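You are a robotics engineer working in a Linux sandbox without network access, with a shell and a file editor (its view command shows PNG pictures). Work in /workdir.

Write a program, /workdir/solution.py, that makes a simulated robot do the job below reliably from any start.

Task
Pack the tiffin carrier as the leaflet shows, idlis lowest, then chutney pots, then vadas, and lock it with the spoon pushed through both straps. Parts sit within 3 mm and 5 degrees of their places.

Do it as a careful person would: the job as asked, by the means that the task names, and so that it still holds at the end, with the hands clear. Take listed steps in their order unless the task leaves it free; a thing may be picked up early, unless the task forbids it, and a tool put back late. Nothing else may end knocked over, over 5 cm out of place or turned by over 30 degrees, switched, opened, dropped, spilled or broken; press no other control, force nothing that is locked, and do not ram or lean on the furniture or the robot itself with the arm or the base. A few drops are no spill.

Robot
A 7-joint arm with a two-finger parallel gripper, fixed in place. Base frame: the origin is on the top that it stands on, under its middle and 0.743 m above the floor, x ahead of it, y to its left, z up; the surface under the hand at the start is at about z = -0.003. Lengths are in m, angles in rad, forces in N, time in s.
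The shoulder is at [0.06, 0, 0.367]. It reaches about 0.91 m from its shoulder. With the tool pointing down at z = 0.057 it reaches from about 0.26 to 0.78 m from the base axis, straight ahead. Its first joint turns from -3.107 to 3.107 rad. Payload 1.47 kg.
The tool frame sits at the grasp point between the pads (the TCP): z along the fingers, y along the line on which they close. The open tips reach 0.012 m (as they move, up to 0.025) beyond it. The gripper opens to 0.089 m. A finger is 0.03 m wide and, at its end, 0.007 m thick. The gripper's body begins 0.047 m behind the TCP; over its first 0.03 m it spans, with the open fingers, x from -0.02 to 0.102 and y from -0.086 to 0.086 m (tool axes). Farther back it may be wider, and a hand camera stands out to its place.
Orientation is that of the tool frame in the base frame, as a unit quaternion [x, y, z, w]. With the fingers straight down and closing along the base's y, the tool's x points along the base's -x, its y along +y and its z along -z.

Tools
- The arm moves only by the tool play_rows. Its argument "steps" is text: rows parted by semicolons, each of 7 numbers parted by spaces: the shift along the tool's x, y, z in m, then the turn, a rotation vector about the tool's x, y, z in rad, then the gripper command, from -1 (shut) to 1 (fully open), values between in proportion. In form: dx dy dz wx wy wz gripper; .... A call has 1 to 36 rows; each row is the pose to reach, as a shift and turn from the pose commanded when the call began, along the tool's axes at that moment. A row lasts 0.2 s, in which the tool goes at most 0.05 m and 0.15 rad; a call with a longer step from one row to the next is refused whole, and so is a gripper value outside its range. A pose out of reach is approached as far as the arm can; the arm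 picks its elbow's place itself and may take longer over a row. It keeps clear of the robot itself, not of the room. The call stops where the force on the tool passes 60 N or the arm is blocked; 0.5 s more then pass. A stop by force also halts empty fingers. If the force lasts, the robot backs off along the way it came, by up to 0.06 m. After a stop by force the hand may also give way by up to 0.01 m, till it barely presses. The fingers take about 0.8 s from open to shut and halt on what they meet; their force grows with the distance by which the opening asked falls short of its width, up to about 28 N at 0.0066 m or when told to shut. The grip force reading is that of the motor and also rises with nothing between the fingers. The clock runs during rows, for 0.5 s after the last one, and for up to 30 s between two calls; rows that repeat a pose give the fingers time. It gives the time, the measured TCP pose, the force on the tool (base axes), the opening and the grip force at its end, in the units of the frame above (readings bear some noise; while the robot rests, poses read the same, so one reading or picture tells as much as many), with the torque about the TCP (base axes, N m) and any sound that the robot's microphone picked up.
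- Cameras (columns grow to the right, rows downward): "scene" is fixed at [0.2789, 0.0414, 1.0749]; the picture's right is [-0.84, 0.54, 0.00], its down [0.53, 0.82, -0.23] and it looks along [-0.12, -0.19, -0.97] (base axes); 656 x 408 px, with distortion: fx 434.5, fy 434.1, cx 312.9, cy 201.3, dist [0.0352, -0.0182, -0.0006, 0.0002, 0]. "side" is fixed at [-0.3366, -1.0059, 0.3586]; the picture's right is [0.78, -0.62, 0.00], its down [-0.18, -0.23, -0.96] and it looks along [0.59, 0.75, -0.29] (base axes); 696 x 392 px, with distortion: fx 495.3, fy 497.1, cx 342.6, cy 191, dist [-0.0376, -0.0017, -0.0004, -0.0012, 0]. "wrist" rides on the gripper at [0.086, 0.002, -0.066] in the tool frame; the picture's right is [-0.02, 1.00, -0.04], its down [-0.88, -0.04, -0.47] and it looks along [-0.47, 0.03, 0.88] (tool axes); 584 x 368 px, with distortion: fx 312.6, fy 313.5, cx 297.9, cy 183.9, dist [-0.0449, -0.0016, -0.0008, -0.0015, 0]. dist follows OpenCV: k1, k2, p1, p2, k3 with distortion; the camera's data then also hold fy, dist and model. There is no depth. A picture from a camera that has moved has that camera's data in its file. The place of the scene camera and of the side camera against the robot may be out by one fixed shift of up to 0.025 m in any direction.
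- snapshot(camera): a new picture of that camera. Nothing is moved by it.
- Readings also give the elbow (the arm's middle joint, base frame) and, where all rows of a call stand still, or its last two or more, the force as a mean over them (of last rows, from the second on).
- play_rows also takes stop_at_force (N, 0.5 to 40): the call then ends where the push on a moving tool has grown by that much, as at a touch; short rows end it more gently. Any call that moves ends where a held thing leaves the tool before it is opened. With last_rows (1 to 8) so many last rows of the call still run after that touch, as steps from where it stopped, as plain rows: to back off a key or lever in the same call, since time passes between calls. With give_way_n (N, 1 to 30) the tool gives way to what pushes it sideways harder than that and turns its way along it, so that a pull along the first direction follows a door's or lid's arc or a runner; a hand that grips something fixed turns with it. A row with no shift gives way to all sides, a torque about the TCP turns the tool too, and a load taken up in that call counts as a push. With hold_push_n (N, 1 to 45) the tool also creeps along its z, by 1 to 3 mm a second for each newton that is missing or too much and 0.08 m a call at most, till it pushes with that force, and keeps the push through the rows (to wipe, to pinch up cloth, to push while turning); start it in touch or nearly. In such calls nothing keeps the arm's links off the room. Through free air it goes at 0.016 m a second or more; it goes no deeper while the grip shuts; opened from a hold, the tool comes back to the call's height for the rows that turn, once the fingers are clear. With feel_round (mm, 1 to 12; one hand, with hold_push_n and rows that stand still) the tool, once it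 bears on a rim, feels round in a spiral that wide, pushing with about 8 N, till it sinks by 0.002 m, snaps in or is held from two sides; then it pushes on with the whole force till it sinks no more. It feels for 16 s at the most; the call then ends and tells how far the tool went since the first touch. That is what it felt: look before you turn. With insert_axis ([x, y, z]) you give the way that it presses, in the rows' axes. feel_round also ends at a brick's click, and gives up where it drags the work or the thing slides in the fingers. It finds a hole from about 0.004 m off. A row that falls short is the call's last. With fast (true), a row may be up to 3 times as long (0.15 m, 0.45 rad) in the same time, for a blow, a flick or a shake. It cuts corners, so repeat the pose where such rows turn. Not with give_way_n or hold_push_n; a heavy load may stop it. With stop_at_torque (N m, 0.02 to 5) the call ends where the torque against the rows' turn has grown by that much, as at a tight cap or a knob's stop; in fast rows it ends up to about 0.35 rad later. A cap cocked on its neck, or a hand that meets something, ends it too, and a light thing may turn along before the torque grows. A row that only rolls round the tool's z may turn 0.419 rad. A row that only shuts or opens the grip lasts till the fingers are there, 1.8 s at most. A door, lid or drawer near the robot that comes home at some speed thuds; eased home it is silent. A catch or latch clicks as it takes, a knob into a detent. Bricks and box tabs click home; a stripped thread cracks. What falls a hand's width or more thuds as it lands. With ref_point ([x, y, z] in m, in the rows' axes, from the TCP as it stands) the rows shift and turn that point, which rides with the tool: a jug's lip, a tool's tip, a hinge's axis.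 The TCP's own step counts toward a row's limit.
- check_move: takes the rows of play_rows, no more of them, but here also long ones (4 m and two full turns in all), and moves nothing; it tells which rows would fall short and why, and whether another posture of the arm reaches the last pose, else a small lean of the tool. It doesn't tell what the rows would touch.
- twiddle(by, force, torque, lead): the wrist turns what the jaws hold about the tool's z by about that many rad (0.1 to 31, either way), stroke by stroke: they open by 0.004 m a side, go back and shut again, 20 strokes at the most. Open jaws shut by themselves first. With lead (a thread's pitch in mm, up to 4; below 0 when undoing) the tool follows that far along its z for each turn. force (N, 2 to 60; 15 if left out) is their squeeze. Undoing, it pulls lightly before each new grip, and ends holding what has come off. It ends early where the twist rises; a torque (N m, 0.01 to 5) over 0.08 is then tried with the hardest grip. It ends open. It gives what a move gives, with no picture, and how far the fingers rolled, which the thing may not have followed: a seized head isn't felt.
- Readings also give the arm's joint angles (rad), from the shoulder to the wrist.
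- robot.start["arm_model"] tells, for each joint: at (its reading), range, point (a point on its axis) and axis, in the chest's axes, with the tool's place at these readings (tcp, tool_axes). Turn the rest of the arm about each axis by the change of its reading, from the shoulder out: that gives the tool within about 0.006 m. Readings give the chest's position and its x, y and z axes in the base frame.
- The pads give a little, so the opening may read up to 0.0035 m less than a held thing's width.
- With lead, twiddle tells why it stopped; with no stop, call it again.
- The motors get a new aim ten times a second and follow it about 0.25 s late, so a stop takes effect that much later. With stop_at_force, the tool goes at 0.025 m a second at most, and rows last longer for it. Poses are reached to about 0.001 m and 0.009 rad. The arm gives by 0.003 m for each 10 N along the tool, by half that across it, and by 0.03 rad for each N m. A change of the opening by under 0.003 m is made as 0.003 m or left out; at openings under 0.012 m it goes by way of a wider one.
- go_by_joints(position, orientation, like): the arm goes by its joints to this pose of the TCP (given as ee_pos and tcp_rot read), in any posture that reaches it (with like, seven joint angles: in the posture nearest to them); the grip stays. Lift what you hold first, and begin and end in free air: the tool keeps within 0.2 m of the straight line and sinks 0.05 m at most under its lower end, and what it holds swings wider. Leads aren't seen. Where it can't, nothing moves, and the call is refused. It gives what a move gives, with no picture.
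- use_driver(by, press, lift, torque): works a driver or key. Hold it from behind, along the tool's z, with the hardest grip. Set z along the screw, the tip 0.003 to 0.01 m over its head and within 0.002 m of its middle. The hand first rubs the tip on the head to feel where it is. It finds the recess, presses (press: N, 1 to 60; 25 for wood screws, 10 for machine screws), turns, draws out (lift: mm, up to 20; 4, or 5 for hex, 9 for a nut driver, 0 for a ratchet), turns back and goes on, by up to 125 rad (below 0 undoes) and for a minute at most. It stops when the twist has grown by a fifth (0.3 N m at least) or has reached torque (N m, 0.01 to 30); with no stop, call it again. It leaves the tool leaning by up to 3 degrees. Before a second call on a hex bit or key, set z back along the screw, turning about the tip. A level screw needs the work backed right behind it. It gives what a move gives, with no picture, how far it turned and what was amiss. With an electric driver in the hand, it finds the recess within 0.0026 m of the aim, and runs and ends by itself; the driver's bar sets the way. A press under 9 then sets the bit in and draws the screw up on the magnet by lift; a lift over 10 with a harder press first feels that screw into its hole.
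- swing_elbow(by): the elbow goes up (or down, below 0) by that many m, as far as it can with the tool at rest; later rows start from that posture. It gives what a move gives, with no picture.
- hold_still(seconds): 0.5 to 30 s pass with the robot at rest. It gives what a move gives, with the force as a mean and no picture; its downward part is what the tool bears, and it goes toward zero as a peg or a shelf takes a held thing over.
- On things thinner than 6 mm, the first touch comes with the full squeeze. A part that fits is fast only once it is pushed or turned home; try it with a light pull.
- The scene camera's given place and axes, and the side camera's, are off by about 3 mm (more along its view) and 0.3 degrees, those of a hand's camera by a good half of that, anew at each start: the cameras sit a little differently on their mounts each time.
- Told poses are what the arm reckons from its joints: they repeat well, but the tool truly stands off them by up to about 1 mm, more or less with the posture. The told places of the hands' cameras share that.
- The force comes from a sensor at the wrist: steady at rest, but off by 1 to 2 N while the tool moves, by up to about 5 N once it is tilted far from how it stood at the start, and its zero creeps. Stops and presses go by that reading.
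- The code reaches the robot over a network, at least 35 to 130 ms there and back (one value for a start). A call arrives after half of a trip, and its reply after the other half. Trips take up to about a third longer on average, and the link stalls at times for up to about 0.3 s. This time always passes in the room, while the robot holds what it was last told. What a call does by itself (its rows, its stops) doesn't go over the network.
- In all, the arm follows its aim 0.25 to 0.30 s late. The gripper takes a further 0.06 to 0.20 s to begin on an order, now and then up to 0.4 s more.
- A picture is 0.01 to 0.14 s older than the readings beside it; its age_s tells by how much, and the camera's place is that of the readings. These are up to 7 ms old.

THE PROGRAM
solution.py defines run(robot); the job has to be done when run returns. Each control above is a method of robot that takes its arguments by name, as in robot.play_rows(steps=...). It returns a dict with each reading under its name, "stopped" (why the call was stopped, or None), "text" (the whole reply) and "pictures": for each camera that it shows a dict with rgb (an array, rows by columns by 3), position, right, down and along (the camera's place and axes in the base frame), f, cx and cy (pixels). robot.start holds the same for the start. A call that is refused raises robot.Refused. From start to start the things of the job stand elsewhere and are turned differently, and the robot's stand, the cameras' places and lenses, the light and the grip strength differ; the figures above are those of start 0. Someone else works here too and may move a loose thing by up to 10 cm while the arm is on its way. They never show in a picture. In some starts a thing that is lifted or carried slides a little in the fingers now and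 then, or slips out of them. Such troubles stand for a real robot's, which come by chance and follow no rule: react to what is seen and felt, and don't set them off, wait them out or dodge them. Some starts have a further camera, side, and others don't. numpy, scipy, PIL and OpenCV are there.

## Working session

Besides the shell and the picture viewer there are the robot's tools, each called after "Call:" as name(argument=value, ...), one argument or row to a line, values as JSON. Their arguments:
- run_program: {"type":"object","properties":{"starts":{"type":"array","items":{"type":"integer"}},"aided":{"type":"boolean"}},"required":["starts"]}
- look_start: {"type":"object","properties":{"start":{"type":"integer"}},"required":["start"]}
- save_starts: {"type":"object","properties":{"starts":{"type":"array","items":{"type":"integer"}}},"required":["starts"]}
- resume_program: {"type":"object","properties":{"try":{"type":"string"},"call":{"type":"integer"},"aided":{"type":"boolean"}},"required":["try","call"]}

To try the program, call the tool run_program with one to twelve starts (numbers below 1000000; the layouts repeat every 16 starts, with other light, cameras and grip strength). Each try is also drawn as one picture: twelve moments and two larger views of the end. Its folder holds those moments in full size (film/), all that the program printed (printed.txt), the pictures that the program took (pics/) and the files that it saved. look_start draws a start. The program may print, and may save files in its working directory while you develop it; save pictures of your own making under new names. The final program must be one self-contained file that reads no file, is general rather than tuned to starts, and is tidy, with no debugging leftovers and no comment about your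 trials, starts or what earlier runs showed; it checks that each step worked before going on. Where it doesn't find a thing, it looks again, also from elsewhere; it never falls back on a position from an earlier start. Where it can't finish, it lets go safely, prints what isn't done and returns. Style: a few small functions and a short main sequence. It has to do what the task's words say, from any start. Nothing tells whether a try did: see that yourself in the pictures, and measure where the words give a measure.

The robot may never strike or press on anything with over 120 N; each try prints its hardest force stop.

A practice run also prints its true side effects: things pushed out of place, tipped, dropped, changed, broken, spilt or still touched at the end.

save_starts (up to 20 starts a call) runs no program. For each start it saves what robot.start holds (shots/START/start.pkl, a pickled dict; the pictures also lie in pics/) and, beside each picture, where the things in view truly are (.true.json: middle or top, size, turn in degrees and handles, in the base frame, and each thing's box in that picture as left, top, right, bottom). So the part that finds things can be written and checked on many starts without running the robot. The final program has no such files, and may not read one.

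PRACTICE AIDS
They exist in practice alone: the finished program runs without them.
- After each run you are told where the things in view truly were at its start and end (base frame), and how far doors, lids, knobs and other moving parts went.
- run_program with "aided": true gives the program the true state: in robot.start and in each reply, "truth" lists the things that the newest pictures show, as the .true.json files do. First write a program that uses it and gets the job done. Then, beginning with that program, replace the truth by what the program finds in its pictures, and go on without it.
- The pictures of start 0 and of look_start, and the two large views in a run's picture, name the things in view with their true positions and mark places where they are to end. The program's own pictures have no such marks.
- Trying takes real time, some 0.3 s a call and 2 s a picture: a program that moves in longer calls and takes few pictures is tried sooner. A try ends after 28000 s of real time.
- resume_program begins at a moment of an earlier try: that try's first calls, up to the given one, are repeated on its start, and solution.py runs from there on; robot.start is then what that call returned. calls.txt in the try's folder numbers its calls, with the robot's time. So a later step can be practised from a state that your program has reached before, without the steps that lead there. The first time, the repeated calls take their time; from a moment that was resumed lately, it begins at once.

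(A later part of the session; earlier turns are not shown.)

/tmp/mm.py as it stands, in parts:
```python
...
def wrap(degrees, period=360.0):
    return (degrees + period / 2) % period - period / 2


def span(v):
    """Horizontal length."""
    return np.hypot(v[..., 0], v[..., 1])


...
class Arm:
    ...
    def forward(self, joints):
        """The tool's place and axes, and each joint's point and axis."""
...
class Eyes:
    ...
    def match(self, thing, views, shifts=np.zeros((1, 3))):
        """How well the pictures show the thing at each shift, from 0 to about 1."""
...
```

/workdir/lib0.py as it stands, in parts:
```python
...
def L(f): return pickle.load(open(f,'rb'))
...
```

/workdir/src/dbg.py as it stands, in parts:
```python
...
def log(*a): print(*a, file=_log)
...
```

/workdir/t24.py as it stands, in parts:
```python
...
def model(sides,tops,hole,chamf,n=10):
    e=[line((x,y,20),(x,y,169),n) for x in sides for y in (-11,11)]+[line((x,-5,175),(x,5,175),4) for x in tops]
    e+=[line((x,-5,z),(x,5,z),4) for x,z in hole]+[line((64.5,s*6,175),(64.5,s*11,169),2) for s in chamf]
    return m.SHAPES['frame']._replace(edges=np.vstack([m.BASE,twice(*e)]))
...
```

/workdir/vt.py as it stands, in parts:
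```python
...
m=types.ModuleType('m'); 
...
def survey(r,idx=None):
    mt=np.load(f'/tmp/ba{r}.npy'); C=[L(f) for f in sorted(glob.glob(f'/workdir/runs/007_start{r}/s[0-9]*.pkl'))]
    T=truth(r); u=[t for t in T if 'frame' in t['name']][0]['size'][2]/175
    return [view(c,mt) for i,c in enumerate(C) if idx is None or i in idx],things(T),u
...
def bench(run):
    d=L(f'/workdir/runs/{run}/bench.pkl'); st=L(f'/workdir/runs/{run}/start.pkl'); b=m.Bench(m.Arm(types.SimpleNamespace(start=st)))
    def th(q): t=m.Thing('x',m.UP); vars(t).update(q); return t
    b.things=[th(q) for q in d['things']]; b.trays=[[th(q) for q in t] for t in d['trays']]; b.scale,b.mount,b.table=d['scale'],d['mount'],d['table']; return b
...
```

```bash
cd /workdir && cat > t46.py <<'EOF'
# true poses of frame, tins and food relative to the frame over time (printed on change)
from vt import *
d=glob.glob(f'runs/{sys.argv[1]}')[0]; last=None
for f in sorted(glob.glob(d+'/s[0-9]*.pkl')):
    c=L(f); T=c['truth']; F=[q for q in T or [] if 'frame' in q['name']]
    if not F: continue
    F=F[0]; o=np.array(F['centre']); I=[q for q in T if q is not F and m.span(np.array(q['centre'])-o)<.05 and q['centre'][2]<o[2]+.06]
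    if c['gap']<.08: continue
    s='F%s y%.0f '%(np.round(o[:2]*1000).astype(int),F['yaw'])+' '.join('t%d,%d/y%.0f'%(*np.round((np.array(q['centre'])-o)[:2]*1000),m.wrap(q['yaw']-F['yaw'])) for q in sorted(I,key=lambda q:q['centre'][2]) if q['name'].endswith('tin'))
    if s!=last: print(f[-8:-4],c['call'],s)
    last=s
EOF
python3 t46.py 046_start30; grep -E "^(TROUBLE|STATE|NUDGE|PLAN|SAVING)" runs/046_start30/log.txt | sed -E 's/ +/ /g; s/ t0.0//; s/\[ /[/g' | cut -c1-140 | tr '\n' '|' | sed 's/STATE/\n/g'
```

```text
s000 6 F[414 197] y-111 
s009 82 F[498 211] y-110 
s018 174 F[498 211] y-110 t-1,0/y61
s029 298 F[498 211] y-110 t-1,1/y61
s036 376 F[498 211] y-110 t1,1/y61
s042 431 F[498 212] y-110 t1,0/y61
s049 503 F[498 212] y-110 t-1,-1/y61
s057 559 F[499 212] y-110 t1,0/y61
s075 779 F[499 212] y-110 t1,0/y61 t1,0/y-49
s076 815 F[499 212] y-110 t1,0/y61 t0,0/y-49
s099 986 F[500 213] y-116 t-1,-2/y63 t-1,-2/y-47 t0,0/y106
s100 1011 F[500 213] y-116 t-1,-2/y63 t-2,-2/y-47 t-1,1/y107
s106 1070 F[500 213] y-116 t-1,-2/y63 t-1,-2/y-47 t0,1/y106
s113 1167 F[499 213] y-116 t0,-2/y63 t-1,-2/y-47 t0,1/y106
s124 1287 F[500 213] y-116 t-1,-2/y63 t0,-2/y-47 t0,0/y107
s125 1321 F[499 213] y-116 t0,-2/y63 t1,-2/y-47 t1,0/y107
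s134 1461 F[500 213] y-116 t-1,-1/y63 t0,-1/y-47 t0,0/y107

 133|PLAN tin[655.2 320. -3.5] y-0.0 s0.42 c0.0 [-0. -0.0564 0.019 0. 0.0038] [210. 0.014 330. 0. ]|
 174|PLAN idli[553.7 94.1 -7.5] y-0.0 s0.88 c2.8 [0.0093 0. 0.0022 6. 0.0401] [190. 0.014 215. 0. ]|
 227|PLAN idli[433. -81.5 -3.5] y0.0 s0.85 c7.3 [0.0043 0. 0.0028 6. 0.0401] [170. 0.014 330. 0.013]|TROUBLE the idli slipped out of the fingers|
 306|PLAN idli[489.2 242.2 1. ] y-0.0 s0.62 c10.0 [0.0093 0. 0.0022 6. 0.0401] [285. 0.014 325. 0.018]|SAVING 10.0 8.2|TROUBLE the idli slipped out of the fingers|
 384|PLAN idli[488.7 242.2 0.8] y-0.0 s0.62 c10.0 [0.0093 0. 0.0022 6. 0.0401] [285. 0.014 325. 0.018]|SAVING 10.0 8.6|TROUBLE the idli is not between the fingers|
 439|PLAN idli[489.4 241.9 0.6] y-0.0 s0.55 c10.0 [0.0093 0. 0.0022 6. 0.0401] [285. 0.014 325. 0.018]|SAVING 10.0 8.4|TROUBLE the idli slipped out of the fingers|
 511|PLAN idli[488.2 241.8 1. ] y0.0 s0.55 c10.0 [0.0093 0. 0.0022 6. 0.0401] [285. 0.014 325. 0.018]|SAVING 10.0 8.2|
 559|PLAN idli[331.6 -164.8 -3.5] y-0.0 s0.83 c10.9 [0.01 0. 0.0033 0. 0.0401] [170. 0.014 30. 0.018]|SAVING 10.9 10.9|
 608|PLAN idli[328.7 9.2 -3.5] y-0.0 s0.71 c11.8 [-0.0093 0. 0.0022 -6. 0.0401] [240. 0.014 320. 0.018]|SAVING 11.8 11.8|NUDGE idli [-1. 1.5 -0. ]|NUDGE idli [-1.7 0. 0. ]|
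 739|PLAN tin[607.8 541. -3.5] y0.0 s0.37 c1.3 [-0.003 -0.0564 0.019 12. 0.0038] [270. 0.014 300. 0. ]|NUDGE tin [-1.4 -0.6 -0. ]|
 815|PLAN pot[358.8 -108.6 -3.5] y-0.0 s0.82 c0.7 [0.006 0. 0.014 6. 0.044] [160. 0.014 205. 0. ]|
 854|PLAN pot[355.4 -219. -3.5] y0.0 s0.85 c0.6 [0.006 0. 0.014 6. 0.044] [145. 0.014 340. 0. ]|
 893|PLAN pot[250.8 -152.4 -3.5] y-0.0 s0.77 c2.3 [0.006 0. 0.014 -6. 0.044] [140. 0.014 90. 0. ]|
 939|PLAN tin[734.6 441.9 -3.5] y-0.0 s0.44 c3.3 [-0.0108 -0.0564 0.019 33. 0.0038] [220. 0.014 320. 0. ]|NUDGE tin [-1.2 0.7 -0. ]|
 1011|PLAN vada[481.4 35.9 -7.5] y-0.0 s0.87 c1.3 [0.0043 0. 0.0028 6. 0.0457] [185. 0.014 205. 0. ]|
 1070|PLAN vada[399.3 -166.8 -3.5] y-0.0 s0.72 c1.3 [0.0043 0. 0.0028 6. 0.0457] [155. 0.014 340. 0. ]|NUDGE vada [1. 1.5 0. ]|
 1167|PLAN vada[289.3 -84.1 -3.5] y-0.0 s0.74 c3.6 [-0.005 0. 0.0033 0. 0.0457] [160. 0.014 270. 0.006]|
 1232|PLAN lid[512.5 410.7 -3.5] y0.0 s0.35 c0.0 [-0. 0. 0.0124 0. 0.0306] [220. 0.014 320. 0. ]|NUDGE lid [-1.7 -0.7 -0. ]|
 1321|PLAN handle[244.1 -50.3 -3.5] y64.8 s0.54 c5.4 [-0.0076 0. 0.0261 33. 0.0134] [0. 0.014 0. 0. ]|
 1363|PLAN spoon[257.4 64.9 -3.5] y67.6 s0.49 c20.9 [0.0016 0. 0.0092 -15. 0.0325] [180. 0.014 180. 0. ]|SAVING 20.9 0.2|TROUBLE it slipped out of the fingers|
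 1469|PLAN spoon[297.5 -31.2 -3.5] y-133.6 s0.40 c0.6 [-0. 0. 0.0076 0. 0.0325] [0. 0.014 0. 0. ]|SAVING 0.6 0.4|TROUBLE the spoon is not between the fingers|
 1503|PLAN spoon[297.8 -34.7 -3.5] y-132.7 s0.31 c0.5 [-0. 0. 0.0076 0. 0.0325] [0. 0.014 0. 0. ]|SAVING 0.5 0.4|TROUBLE the spoon is not between the fingers|
 1538|PLAN spoon[299.1 -34.8 -3.5] y-131.9 s0.19 c0.5 [-0. 0. 0.0076 0. 0.0325] [0. 0.014 0. 0. ]|SAVING 0.5 0.4|TROUBLE the spoon is not between the fingers|
 1573|PLAN spoon[300.1 -38.1 -7.4] y-130.9 s0.31 c0.5 [-0. 0. 0.0076 0. 0.0325] [0. 0.014 0. 0. ]|SAVING 0.5 0.4|TROUBLE the spoon is not between the fingers|
 1607|PLAN spoon[304.2 -39. -3.5] y-130.9 s0.28 c0.4 [-0. 0. 0.0076 0. 0.0325] [0. 0.014 0. 0. ]|SAVING 0.4 0.4|TROUBLE the spoon is not between the fingers|
 1642|PLAN spoon[306.2 -41.3 -3.5] y-130.1 s0.29 c0.4 [-0. 0. 0.0076 0. 0.0325] [0. 0.014 0. 0. ]|SAVING 0.4 0.4|TROUBLE the spoon is not between the fingers|
 1676|PLAN spoon[312.2 -38.9 -3.5] y-129.0 s0.29 c0.3 [-0. 0. 0.0076 0. 0.0325] [0. 0.014 0. 0. ]|SAVING 0.3 0.4|TROUBLE the spoon is not between the fingers|
```

```bash
cd /workdir && M=1 Q=1 W=200 ./lg 046_start30 952 986 | grep -v snap | cut -c1-190
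```

```text
 #952 play 10 @3 [697. 483.6 36.5] y-140.0 l33.0 F [0.9, 0.0, 0.2] M [0.0, 0.11, 0.07] g18.0/0.1 q [0.6 1.4 0. 1. 0. 0.2 -0.1] 
 #953 play 1 [696.8 483.6 36.3] y-140.1 l33.1 F [0.68, 0.11, 0.3] M [0.0, 0.14, 0.04] g6.8/27.7 q [0.6 1.4 0. 1. 0. 0.3 -0.1] 
 #954 play 7 [696.4 483.7 96.6] y-140.1 l33.0 F [0.9, -0.2, -0.6] M [0.06, 0.16, 0.08] g6.8/27.7 q [0.6 1.2 0. 1.1 0. 0.3 -0.1] 
 #955 play 10 [688.5 477.3 329.8] y-140.1 l33.1 F [0.9, 0.2, -0.7] M [0.02, 0.16, 0.06] g6.8/28.4 q [0.6 0.8 0. 1.1 0. 0.6 -0.1] 
 #956 go_b [468. 258.6 329.7] y-150.2 l32.7 F [0.8, 0.0, -0.8] M [0.05, 0.14, 0.05] g6.8/27.5 q [0.6 -0.3 -0. 2.5 -0.1 0.3 0.1] 
 #958 play 5 [468.9 259.5 229.6] y-150.1 l33.0 F [0.1, 0.5, -0.5] M [-0.01, 0.12, 0.01] g6.8/27.6 q [0.4 0. 0. 2.6 -0.7 -0.1 0.6] 
 #959 hold [469. 259.6 229.1] y-150.2 l33.0 F [0.84, -0.14, -0.74] M [0.07, 0.16, 0.07] g6.8/27.9 
track tin[499.9 210.7 187.1] y-10.1 t0.5 s0.34 by [0.5 -1.2 -2.5] ERR [-0.1 -3.3 -1.9] tilt1 was0.14 +0
shows 0.28 ERR [-0.4 -0.5 0.5] dyaw-0.3
 #961 play 4 [468.2 259.8 212.7] y-150.1 l32.8 F [0.8, -0.3, 0.0] M [0.07, 0.16, 0.09] g6.8/28.0 q [0.6 0.1 -0.2 2.5 -1.1 -0.1 1.] 
 #962 hold [468.5 259.8 212.4] y-150.2 l32.9 F [0.67, 0.04, -0.78] M [0.04, 0.13, 0.04] g6.8/28.2 
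 #963 play 1 [468.3 259.3 216.9] y-150.1 l33.0 F [1.1, -0.3, -0.1] M [0.05, 0.21, 0.08] g6.8/27.7 q [0.6 0.1 -0.2 2.5 -1. -0.1 0.9] 
 #964 play 1 [468.2 259.6 216.7] y-150.2 l33.0 F [0.6, -0.2, -0.8] M [0.08, 0.11, 0.06] g6.8/28.0 q [0.6 0.1 -0.2 2.5 -1. -0.1 0.9] 
 #965 play 24 @3 [469. 258.8 190.2] y-150.2 l32.8 F [0.3, -0.3, -1.1] M [0.08, 0.11, 0.06] g6.8/27.7 q [0.5 0.2 -0.2 2.3 -1.9 -0.1 1.8] TOUCH9
 #966 hold [468.4 259.7 192.1] y-150.1 l33.1 F [0.79, 0.1, -0.77] M [0.05, 0.14, 0.05] g6.8/27.9 
seat 77.8 [0.8 0.1 0.]
 #967 play 4 [470.2 260. 208.6] y-150.2 l33.6 F [2.2, 0.1, 0.9] M [0.05, 0.3, 0.1] g6.8/27.5 q [0.6 0.1 -0.2 2.5 -1.4 -0.1 1.3] 
 #968 hold [466.3 258.2 202.] y-150.2 l32.6 F [0.71, 0.09, -0.69] M [0.29, -0.07, 0.12] g6.8/27.6 
track tin[497.8 210.1 154.8] y-10.1 t0.7 s0.13 by [1.5 -0.2 -7.5] ERR [-6.2 -4.9 -10.2] tilt6 was0.09 +0
SLID 0.11 ERR [-7.4 -4.7 -10.2] tilt6
 #970 play 1 [472.7 260. 216.2] y-150.3 l33.8 F [3.8, 0.8, 2.5] M [-0.11, 0.47, 0.07] g6.8/27.8 q [0.5 0.1 -0.2 2.5 -1.2 -0.1 1.1] 
 #971 play 1 [466.3 258.7 215.1] y-150.3 l32.6 F [1.4, -0.3, 1.6] M [0.01, 0.27, 0.07] g6.8/27.8 q [0.5 0.1 -0.1 2.5 -1. -0.1 0.9] 
 #972 play 21 @3 [466. 259.2 128.6] y-150.0 l32.4 F [0.6, -0.1, -0.8] M [0.07, 0.11, 0.06] g6.8/28.4 q [0.1 0.4 0.3 2.3 -2.4 0.1 2.3] 
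 #973 play 6 @3 [468.5 259. 121.5] y-150.0 l33.2 F [0.8, 0.1, -0.7] M [0.04, 0.14, 0.04] g6.8/28.0 q [0.1 0.4 0.3 2.3 -2.4 0.1 2.3] 
 #974 hold [468.5 259. 121.8] y-150.0 l33.2 F [0.86, 0.01, -0.78] M [0.05, 0.16, 0.05] g6.8/28.0 
seat 1.6 [0.9 0. 0.]
 #975 hold [468.5 259. 121.8] y-150.0 l33.2 F [0.84, 0.01, -0.79] M [0.06, 0.14, 0.05] g6.8/28.1 
 #976 play 1 [468.6 259. 121.8] y-150.0 l33.2 F [0.85, 0.03, -0.08] M [0.01, 0.12, 0.06] g18.8/0.0 q [0.1 0.4 0.3 2.3 -2.4 0.1 2.3] 
 #977 hold [468.5 259. 121.7] y-150.0 l33.2 F [0.83, 0.05, 0.15] M [0.0, 0.14, 0.06] g18.8/0.0 
 #978 play 4 [469. 259.2 151.7] y-150.1 l33.1 F [0.9, -0.1, 0.1] M [0.02, 0.13, 0.08] g18.8/0.0 q [0.2 0.3 0.3 2.3 -2.3 0. 2.2] 
 #979 play 4 [468.4 258.2 249.8] y-150.2 l33.2 F [1.0, -0.3, 0.3] M [0.03, 0.14, 0.08] g18.8/0.0 q [0.6 -0.1 -0.1 2.6 -0.3 -0. 0.3] 
 #980 play 1 [468.9 258.9 250.4] y-150.2 l33.1 F [0.85, -0.02, 0.12] M [-0.01, 0.13, 0.05] g88.4/0.0 q [0.6 -0.1 -0. 2.6 -0.3 0. 0.3] 
 pose c0.0 294 [0.055 0. 0.26 18. 0.089]
 #981 play 4 [468.3 259.1 330.2] y-150.2 l33.1 F [0.8, 0.1, 0.3] M [-0.01, 0.12, 0.05] g88.4/0.1 q [0.6 -0.3 -0.1 2.5 -0.2 0.3 0.2] 
 #982 go_b [439.5 207.3 329.9] y-176.3 l18.0 F [0.4, 0.4, -0.1] M [-0.04, 0.05, 0.01] g88.4/0.0 q [0.5 -0.3 0. 2.4 -0.2 0.7 0.6] 
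 #984 play 3 [440.5 208.4 263.4] y-176.2 l18.0 F [0.8, 0.3, -0.3] M [-0.03, 0.11, 0.01] g88.4/0.1 q [0.5 -0.2 0.1 2.5 -0.3 0.5 0.7] 
 #985 hold [440.5 208.2 263.8] y-176.1 l18.0 F [0.7, 0.39, -0.22] M [-0.05, 0.08, 0.01] g88.4/0.0 
track frame[499.5 212.7 -7.5] y-115.7 s0.29 by [0.9 1.1 -0.] ERR [-0.5 -0.3 0.5] dyaw0.3 was0.08 +10
track frame[499.4 212.7 -7.5] y-115.7 s0.29 by [-0. 0. -0.] ERR [-0.6 -0.3 0.5] dyaw0.3 was0.30 +0
LOST tin[502.3 213.7 34.5] y-85.6 s0.20 by [2.2 1.1 0.] ERR [3.3 2.7 0.5] was0.11 +0
track tin[500.7 212. 72.8] y-10.0 s0.37 by [1.3 0.6 0.] ERR [0.7 -1. 1.8] tilt4 was0.35 +0
RESULT tin seen [1.2 -0.7 0.] 1.4 TRUE [0. 0. -1.2] 1.2 tilt4
NUDGE tin [-1.2 0.7 -0.]
 pose c0.0 220.0 [-0.005 0. 0.0057 0. 0.]
```

```bash
cd /workdir && cat > t47.py <<'EOF'
# vertical moves: joint swing per 100 mm against the wrist bend, and pose errors
import re,glob,sys,numpy as np
pat=re.compile(r'   #(\d+) (play|go_b) (\d*).*? t\d+ \[([^]]*)\] y(\S+) l(\S+) r(\S+) .* q \[([^]]*)\]')
R=[]
for d in sorted(sum([glob.glob(f'runs/{a}*') for a in sys.argv[1:]],[])):
    prev=None
    for l in open(d+'/log.txt'):
        g=pat.match(l)
        if not g: continue
        cur=np.array(g[4].split(),float),np.array(g[8].split(),float),float(g[6])
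        if prev and g[2]=='play':
            dp=cur[0]-prev[0]
            if np.hypot(*dp[:2])<4 and abs(dp[2])>15: R.append((d[5:],int(g[1]),min(abs(cur[1][5]),abs(prev[1][5])),abs(cur[1]-prev[1])[[2,4]]/abs(dp[2])*100,cur[2],np.hypot(*(cur[0][:2]-[60,0])),cur[0][2],'as much' in l))
        prev=cur
for b in (0,.1,.2,.3,.4,.5,.6,.8,1.0):
    S=np.array([r[3] for r in R if abs(r[2]-b)<.01]); print(b,len(S),np.round(np.percentile(S,[50,90,100],axis=0).T,1).tolist())
print(sorted({(r[0],round(r[4]/3)*3,int(round(r[5],-1))) for r in R if r[2]<.15}))
EOF
python3 t47.py 037 041 046; python3 - <<'EOF'
import pickle,numpy as np
np.set_printoptions(precision=4,suppress=True)
from vt import *
a=bench('046_start30').arm; p,R,P,A=a.forward(np.zeros(7)); np.set_printoptions(precision=4,suppress=True); print(P-a.shoulder,A,p-a.shoulder,a.model['range'].T,sep='\n')
EOF
```

```text
0 251 [[0.0, 1.1, 3.0], [0.0, 1.0, 3.6]]
0.1 507 [[0.1, 1.5, 3.9], [0.1, 1.7, 5.0]]
0.2 664 [[0.0, 1.0, 5.9], [0.1, 1.1, 4.7]]
0.3 648 [[0.0, 0.5, 5.7], [0.0, 0.5, 4.8]]
0.4 718 [[0.0, 0.5, 3.0], [0.0, 0.4, 2.0]]
0.5 612 [[0.0, 0.6, 2.3], [0.0, 0.4, 1.4]]
0.6 901 [[0.0, 0.3, 1.8], [0.0, 0.2, 1.0]]
0.8 821 [[0.0, 0.2, 0.9], [0.0, 0.1, 0.7]]
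1.0 237 [[0.0, 0.3, 0.8], [0.0, 0.2, 0.8]]
[('037_start11', 0, 240), ('037_start11', 0, 250), ('037_start11', 0, 280), ('037_start11', 0, 300), ('037_start11', 0, 310), ('037_start11', 0, 370), ('037_start11', 6, 230), ('037_start11', 6, 250), ('037_start11', 6, 260), ('037_start11', 6, 270), ('037_start11', 6, 330), ('037_start11', 6, 350), ('037_start11', 6, 360), ('037_start11', 6, 370), ('037_start11', 6, 450), ('037_start13', 0, 310), ('037_start13', 0, 320), ('037_start13', 0, 330), ('037_start13', 0, 350), ('037_start13', 6, 330), ('037_start13', 6, 360), ('037_start13', 6, 370), ('037_start13', 6, 380), ('037_start13', 6, 470), ('037_start13', 12, 360), ('037_start14', 0, 240), ('037_start14', 6, 310), ('037_start14', 6, 360), ('037_start14', 6, 370), ('037_start14', 6, 410), ('037_start14', 6, 430), ('037_start14', 12, 210), ('037_start14', 12, 380), ('037_start14', 12, 490), ('037_start14', 33, 400), ('037_start14', 33, 410), ('037_start3', -15, 170), ('037_start3', 0, 300), ('037_start3', 0, 320), ('037_start3', 0, 340), ('037_start3', 0, 350), ('037_start3', 0, 370), ('037_start3', 21, 350), ('037_start37', -15, 170), ('037_start37', 0, 210), ('037_start37', 0, 330), ('037_start37', 0, 350), ('037_start7', -15, 370), ('037_start7', 0, 260), ('037_start7', 0, 330), ('037_start7', 6, 250), ('037_start7', 6, 290), ('037_start7', 6, 320), ('037_start7', 6, 350), ('037_start7', 6, 390), ('037_start7', 6, 410), ('037_start7', 12, 490), ('037_start7', 33, 480), ('037_start9', 0, 330), ('037_start9', 6, 310), ('037_start9', 6, 380), ('037_start9', 12, 290), ('037_start9', 12, 380), ('037_start9', 12, 390), ('037_start9', 12, 410), ('037_start9', 12, 470), ('037_start9', 12, 480), ('037_start9', 33, 170), ('037_start9', 33, 450), ('041_start13', 0, 240), ('041_start13',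 0, 300), ('041_start13', 0, 310), ('041_start13', 0, 320), ('041_start13', 0, 330), ('041_start13', 0, 350), ('041_start13', 6, 330), ('041_start13', 6, 360), ('041_start13', 6, 370), ('041_start13', 6, 470), ('041_start13', 12, 360), ('041_start16', 0, 250), ('041_start16', 0, 270), ('041_start16', 0, 290), ('041_start16', 0, 300), ('041_start16', 0, 340), ('041_start16', 6, 290), ('041_start16', 6, 310), ('041_start16', 6, 420), ('041_start16', 6, 450), ('041_start17', -15, 200), ('041_start17', -15, 360), ('041_start17', 0, 310), ('041_start17', 0, 380), ('041_start17', 6, 240), ('041_start17', 6, 290), ('041_start17', 6, 300), ('041_start17', 6, 330), ('041_start17', 12, 200), ('041_start17', 12, 350), ('041_start17', 12, 360), ('041_start17', 12, 400), ('041_start19', -12, 190), ('041_start19', -12, 210), ('041_start19', -12, 220), ('041_start19', 0, 210), ('041_start19', 0, 300), ('041_start19', 0, 340), ('041_start19', 12, 310), ('041_start19', 12, 320), ('041_start19', 12, 370), ('041_start19', 21, 340), ('041_start19', 21, 350), ('041_start19', 21, 380), ('041_start19', 21, 390), ('041_start19', 27, 350), ('041_start20', 0, 310), ('041_start20', 0, 320), ('041_start20', 0, 340), ('041_start20', 0, 350), ('041_start20', 0, 390), ('041_start24', 0, 300), ('041_start24', 0, 320), ('041_start24', 0, 330), ('041_start24', 0, 350), ('041_start24', 6, 310), ('041_start24', 6, 330), ('041_start24', 6, 400), ('041_start24', 6, 410), ('041_start24', 6, 450), ('041_start24', 12, 340), ('041_start25', 6, 290), ('041_start25', 6, 310), ('041_start25', 6, 320), ('041_start25', 6, 390), ('041_start25', 12, 290), ('041_start25', 12, 380), ('041_start25', 33, 450), ('041_start26', 0, 300), ('041_start26', 6, 420), ('041_start26', 12, 440), ('041_start26', 12, 480), ('041_start28',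 0, 360), ('041_start28', 12, 440), ('041_start31', 0, 310), ('041_start31', 0, 320), ('041_start31', 6, 420), ('041_start31', 12, 420), ('041_start31', 12, 500), ('041_start53', 0, 200), ('041_start53', 0, 210), ('041_start53', 0, 250), ('041_start53', 0, 360), ('041_start53', 21, 310), ('041_start53', 21, 380), ('041_start53', 21, 410), ('041_start53', 27, 460), ('046_start22', 0, 280), ('046_start22', 0, 300), ('046_start22', 12, 400), ('046_start22', 33, 410), ('046_start23', 0, 260), ('046_start23', 0, 280), ('046_start23', 0, 320), ('046_start23', 0, 370), ('046_start23', 0, 390), ('046_start23', 6, 320), ('046_start23', 6, 330), ('046_start23', 6, 350), ('046_start23', 6, 400), ('046_start23', 6, 410), ('046_start23', 33, 480), ('046_start27', 0, 250), ('046_start27', 0, 260), ('046_start27', 0, 280), ('046_start27', 0, 290), ('046_start27', 0, 300), ('046_start27', 0, 310), ('046_start27', 0, 350), ('046_start27', 6, 240), ('046_start27', 6, 250), ('046_start27', 6, 260), ('046_start27', 6, 270), ('046_start27', 6, 330), ('046_start27', 6, 340), ('046_start27', 6, 360), ('046_start27', 6, 370), ('046_start27', 6, 420), ('046_start27', 6, 450), ('046_start30', -15, 210), ('046_start30', -6, 280), ('046_start30', 0, 250), ('046_start30', 0, 260), ('046_start30', 0, 310), ('046_start30', 6, 310), ('046_start30', 6, 360), ('046_start30', 6, 370), ('046_start30', 6, 380), ('046_start30', 6, 420), ('046_start30', 33, 480), ('046_start30', 33, 490), ('046_start32', 0, 270), ('046_start32', 0, 290), ('046_start32', 0, 310), ('046_start32', 0, 340), ('046_start32', 6, 280), ('046_start32', 6, 310), ('046_start32', 6, 460), ('046_start32', 12, 290), ('046_start32', 12, 420), ('046_start32', 21, 540), ('046_start33', 0, 350), ('046_start33', 0, 360), ('046_start33', 0, 380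), ('046_start33', 6, 220), ('046_start33', 6, 240), ('046_start33', 6, 250), ('046_start33', 6, 290), ('046_start33', 6, 300), ('046_start33', 6, 310), ('046_start33', 6, 330), ('046_start33', 6, 400), ('046_start33', 12, 200), ('046_start34', 0, 240), ('046_start34', 0, 310), ('046_start34', 0, 320), ('046_start34', 0, 340), ('046_start34', 0, 350), ('046_start34', 0, 370), ('046_start34', 12, 370), ('046_start36', 0, 310), ('046_start36', 0, 340), ('046_start36', 0, 380), ('046_start36', 6, 410), ('046_start41', 0, 240), ('046_start41', 0, 260), ('046_start41', 0, 330), ('046_start41', 6, 310), ('046_start41', 6, 380), ('046_start41', 12, 290), ('046_start41', 12, 390), ('046_start41', 33, 450), ('046_start47', -15, 200), ('046_start47', -6, 300), ('046_start47', 0, 310), ('046_start47', 0, 320), ('046_start47', 0, 330), ('046_start47', 6, 320)]
[[ 0.      0.      0.    ]
 [ 0.     -0.      0.    ]
 [ 0.      0.      0.293 ]
 [ 0.0525 -0.      0.2931]
 [-0.025   0.      0.6356]
 [-0.025   0.      0.6356]
 [-0.1009  0.      0.7326]]
[[ 0.      0.      1.    ]
 [-0.0001  1.      0.    ]
 [ 0.      0.      1.    ]
 [ 0.      1.     -0.    ]
 [ 0.      0.      1.    ]
 [ 0.0001  1.     -0.0001]
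 [ 0.      0.0001  1.    ]]
[-0.1009  0.0001  0.8824]
[[-3.0543 -2.0246 -3.0543 -0.0524 -3.0543 -1.6581 -3.0543]
 [ 3.0543  2.0595  3.0543  3.1591  3.0543  3.1067  3.0543]]
```

```bash
cd /workdir && cat > t47.py <<'EOF'
# descents (stop_at) with big joint swings, by kind
import re,glob,sys,numpy as np,collections
pat=re.compile(r'   #(\d+) (play|go_b) (\d*).*? t\d+ \[([^]]*)\] y(\S+) l(\S+) r(\S+) .* g(\S+)/(\S+) q \[([^]]*)\]')
R={}; N=collections.Counter()
for d in sorted(sum([glob.glob(f'runs/{a}*') for a in sys.argv[1:]],[])):
    prev=None; kind=None; n=0; put=False
    for l in open(d+'/log.txt'):
        if l.startswith('PLAN'): kind=l[5:].split('[')[0]; n+=1; put=False; N[kind]+=1
        if l.startswith('shows'): put=True
        if l.startswith('RESULT'): put=False
        g=pat.match(l)
        if not g: continue
        cur=np.array(g[4].split(),float),np.array(g[10].split(),float),float(g[6])
        if prev and g[2]=='play' and put and 'stop_at' in l:
            dp=cur[0]-prev[0]; sw=abs(cur[1]-prev[1])[[2,4]]/max(np.linalg.norm(dp),20)*100
            rel=(float(g[5])-np.degrees(np.arctan2(cur[0][1],cur[0][0]-60))+180)%360-180
            if sw.max()>1.4 and kind not in('idli','vada','pot'): R[d,n]='%s#%s %s l%.0f dir%.0f r%.0f q2 %.1f q3 %.1f q6 %.1f sw%s%s'%(d[5:8]+d[14:],g[1],kind,cur[2],rel,np.hypot(*(cur[0][:2]-[60,0])),*prev[1][[1,2,5]],np.round(sw,1),' T'*('as much' in l))
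        prev=cur
print(N); print(*R.values(),sep='\n')
EOF
python3 t47.py 037 041 046
```

```text
Counter({'idli': 122, 'vada': 89, 'pot': 85, 'tin': 82, 'spoon': 53, 'handle': 28, 'lid': 27})
03714#815 tin l33 dir172 r406 q2 0.2 q3 -0.1 q6 0.1 sw[1.5 0.5]
0373#65 tin l-15 dir-171 r194 q2 -0.4 q3 -1.2 q6 0.7 sw[2.1 0. ]
03737#66 tin l-15 dir-169 r194 q2 -0.4 q3 -1.2 q6 0.7 sw[2.3 0. ]
03737#1881 spoon l-11 dir1 r462 q2 -0.1 q3 0.8 q6 0.7 sw[2.  0.4]
0379#796 lid l33 dir-177 r452 q2 -0.1 q3 -1.5 q6 -0.1 sw[1.6 2.7]
04116#97 tin l0 dir-177 r281 q2 -0.1 q3 -1.3 q6 0.3 sw[2.9 1.4]
04116#465 tin l0 dir-176 r279 q2 -0.1 q3 -1.3 q6 0.3 sw[2. 1.]
04119#115 tin l-15 dir170 r190 q2 -0.4 q3 -1.2 q6 0.7 sw[2.1 0. ]
04125#875 lid l33 dir-177 r451 q2 -0.1 q3 -0.8 q6 -0.1 sw[2.9 0.2]
04153#116 tin l-15 dir167 r183 q2 -0.4 q3 -1.2 q6 0.7 sw[2.  0.2]
04630#972 tin l32 dir177 r482 q2 0.1 q3 -0.1 q6 -0.1 sw[0.5 1.6]
04632#93 tin l0 dir-177 r280 q2 -0.2 q3 -1.2 q6 0.3 sw[3.  1.1]
04632#382 tin l-0 dir-177 r281 q2 -0.1 q3 -1.3 q6 0.3 sw[2.5 1. ]
04641#792 lid l33 dir-178 r452 q2 -0.1 q3 -0.7 q6 -0.1 sw[3.4 0.7] T
```

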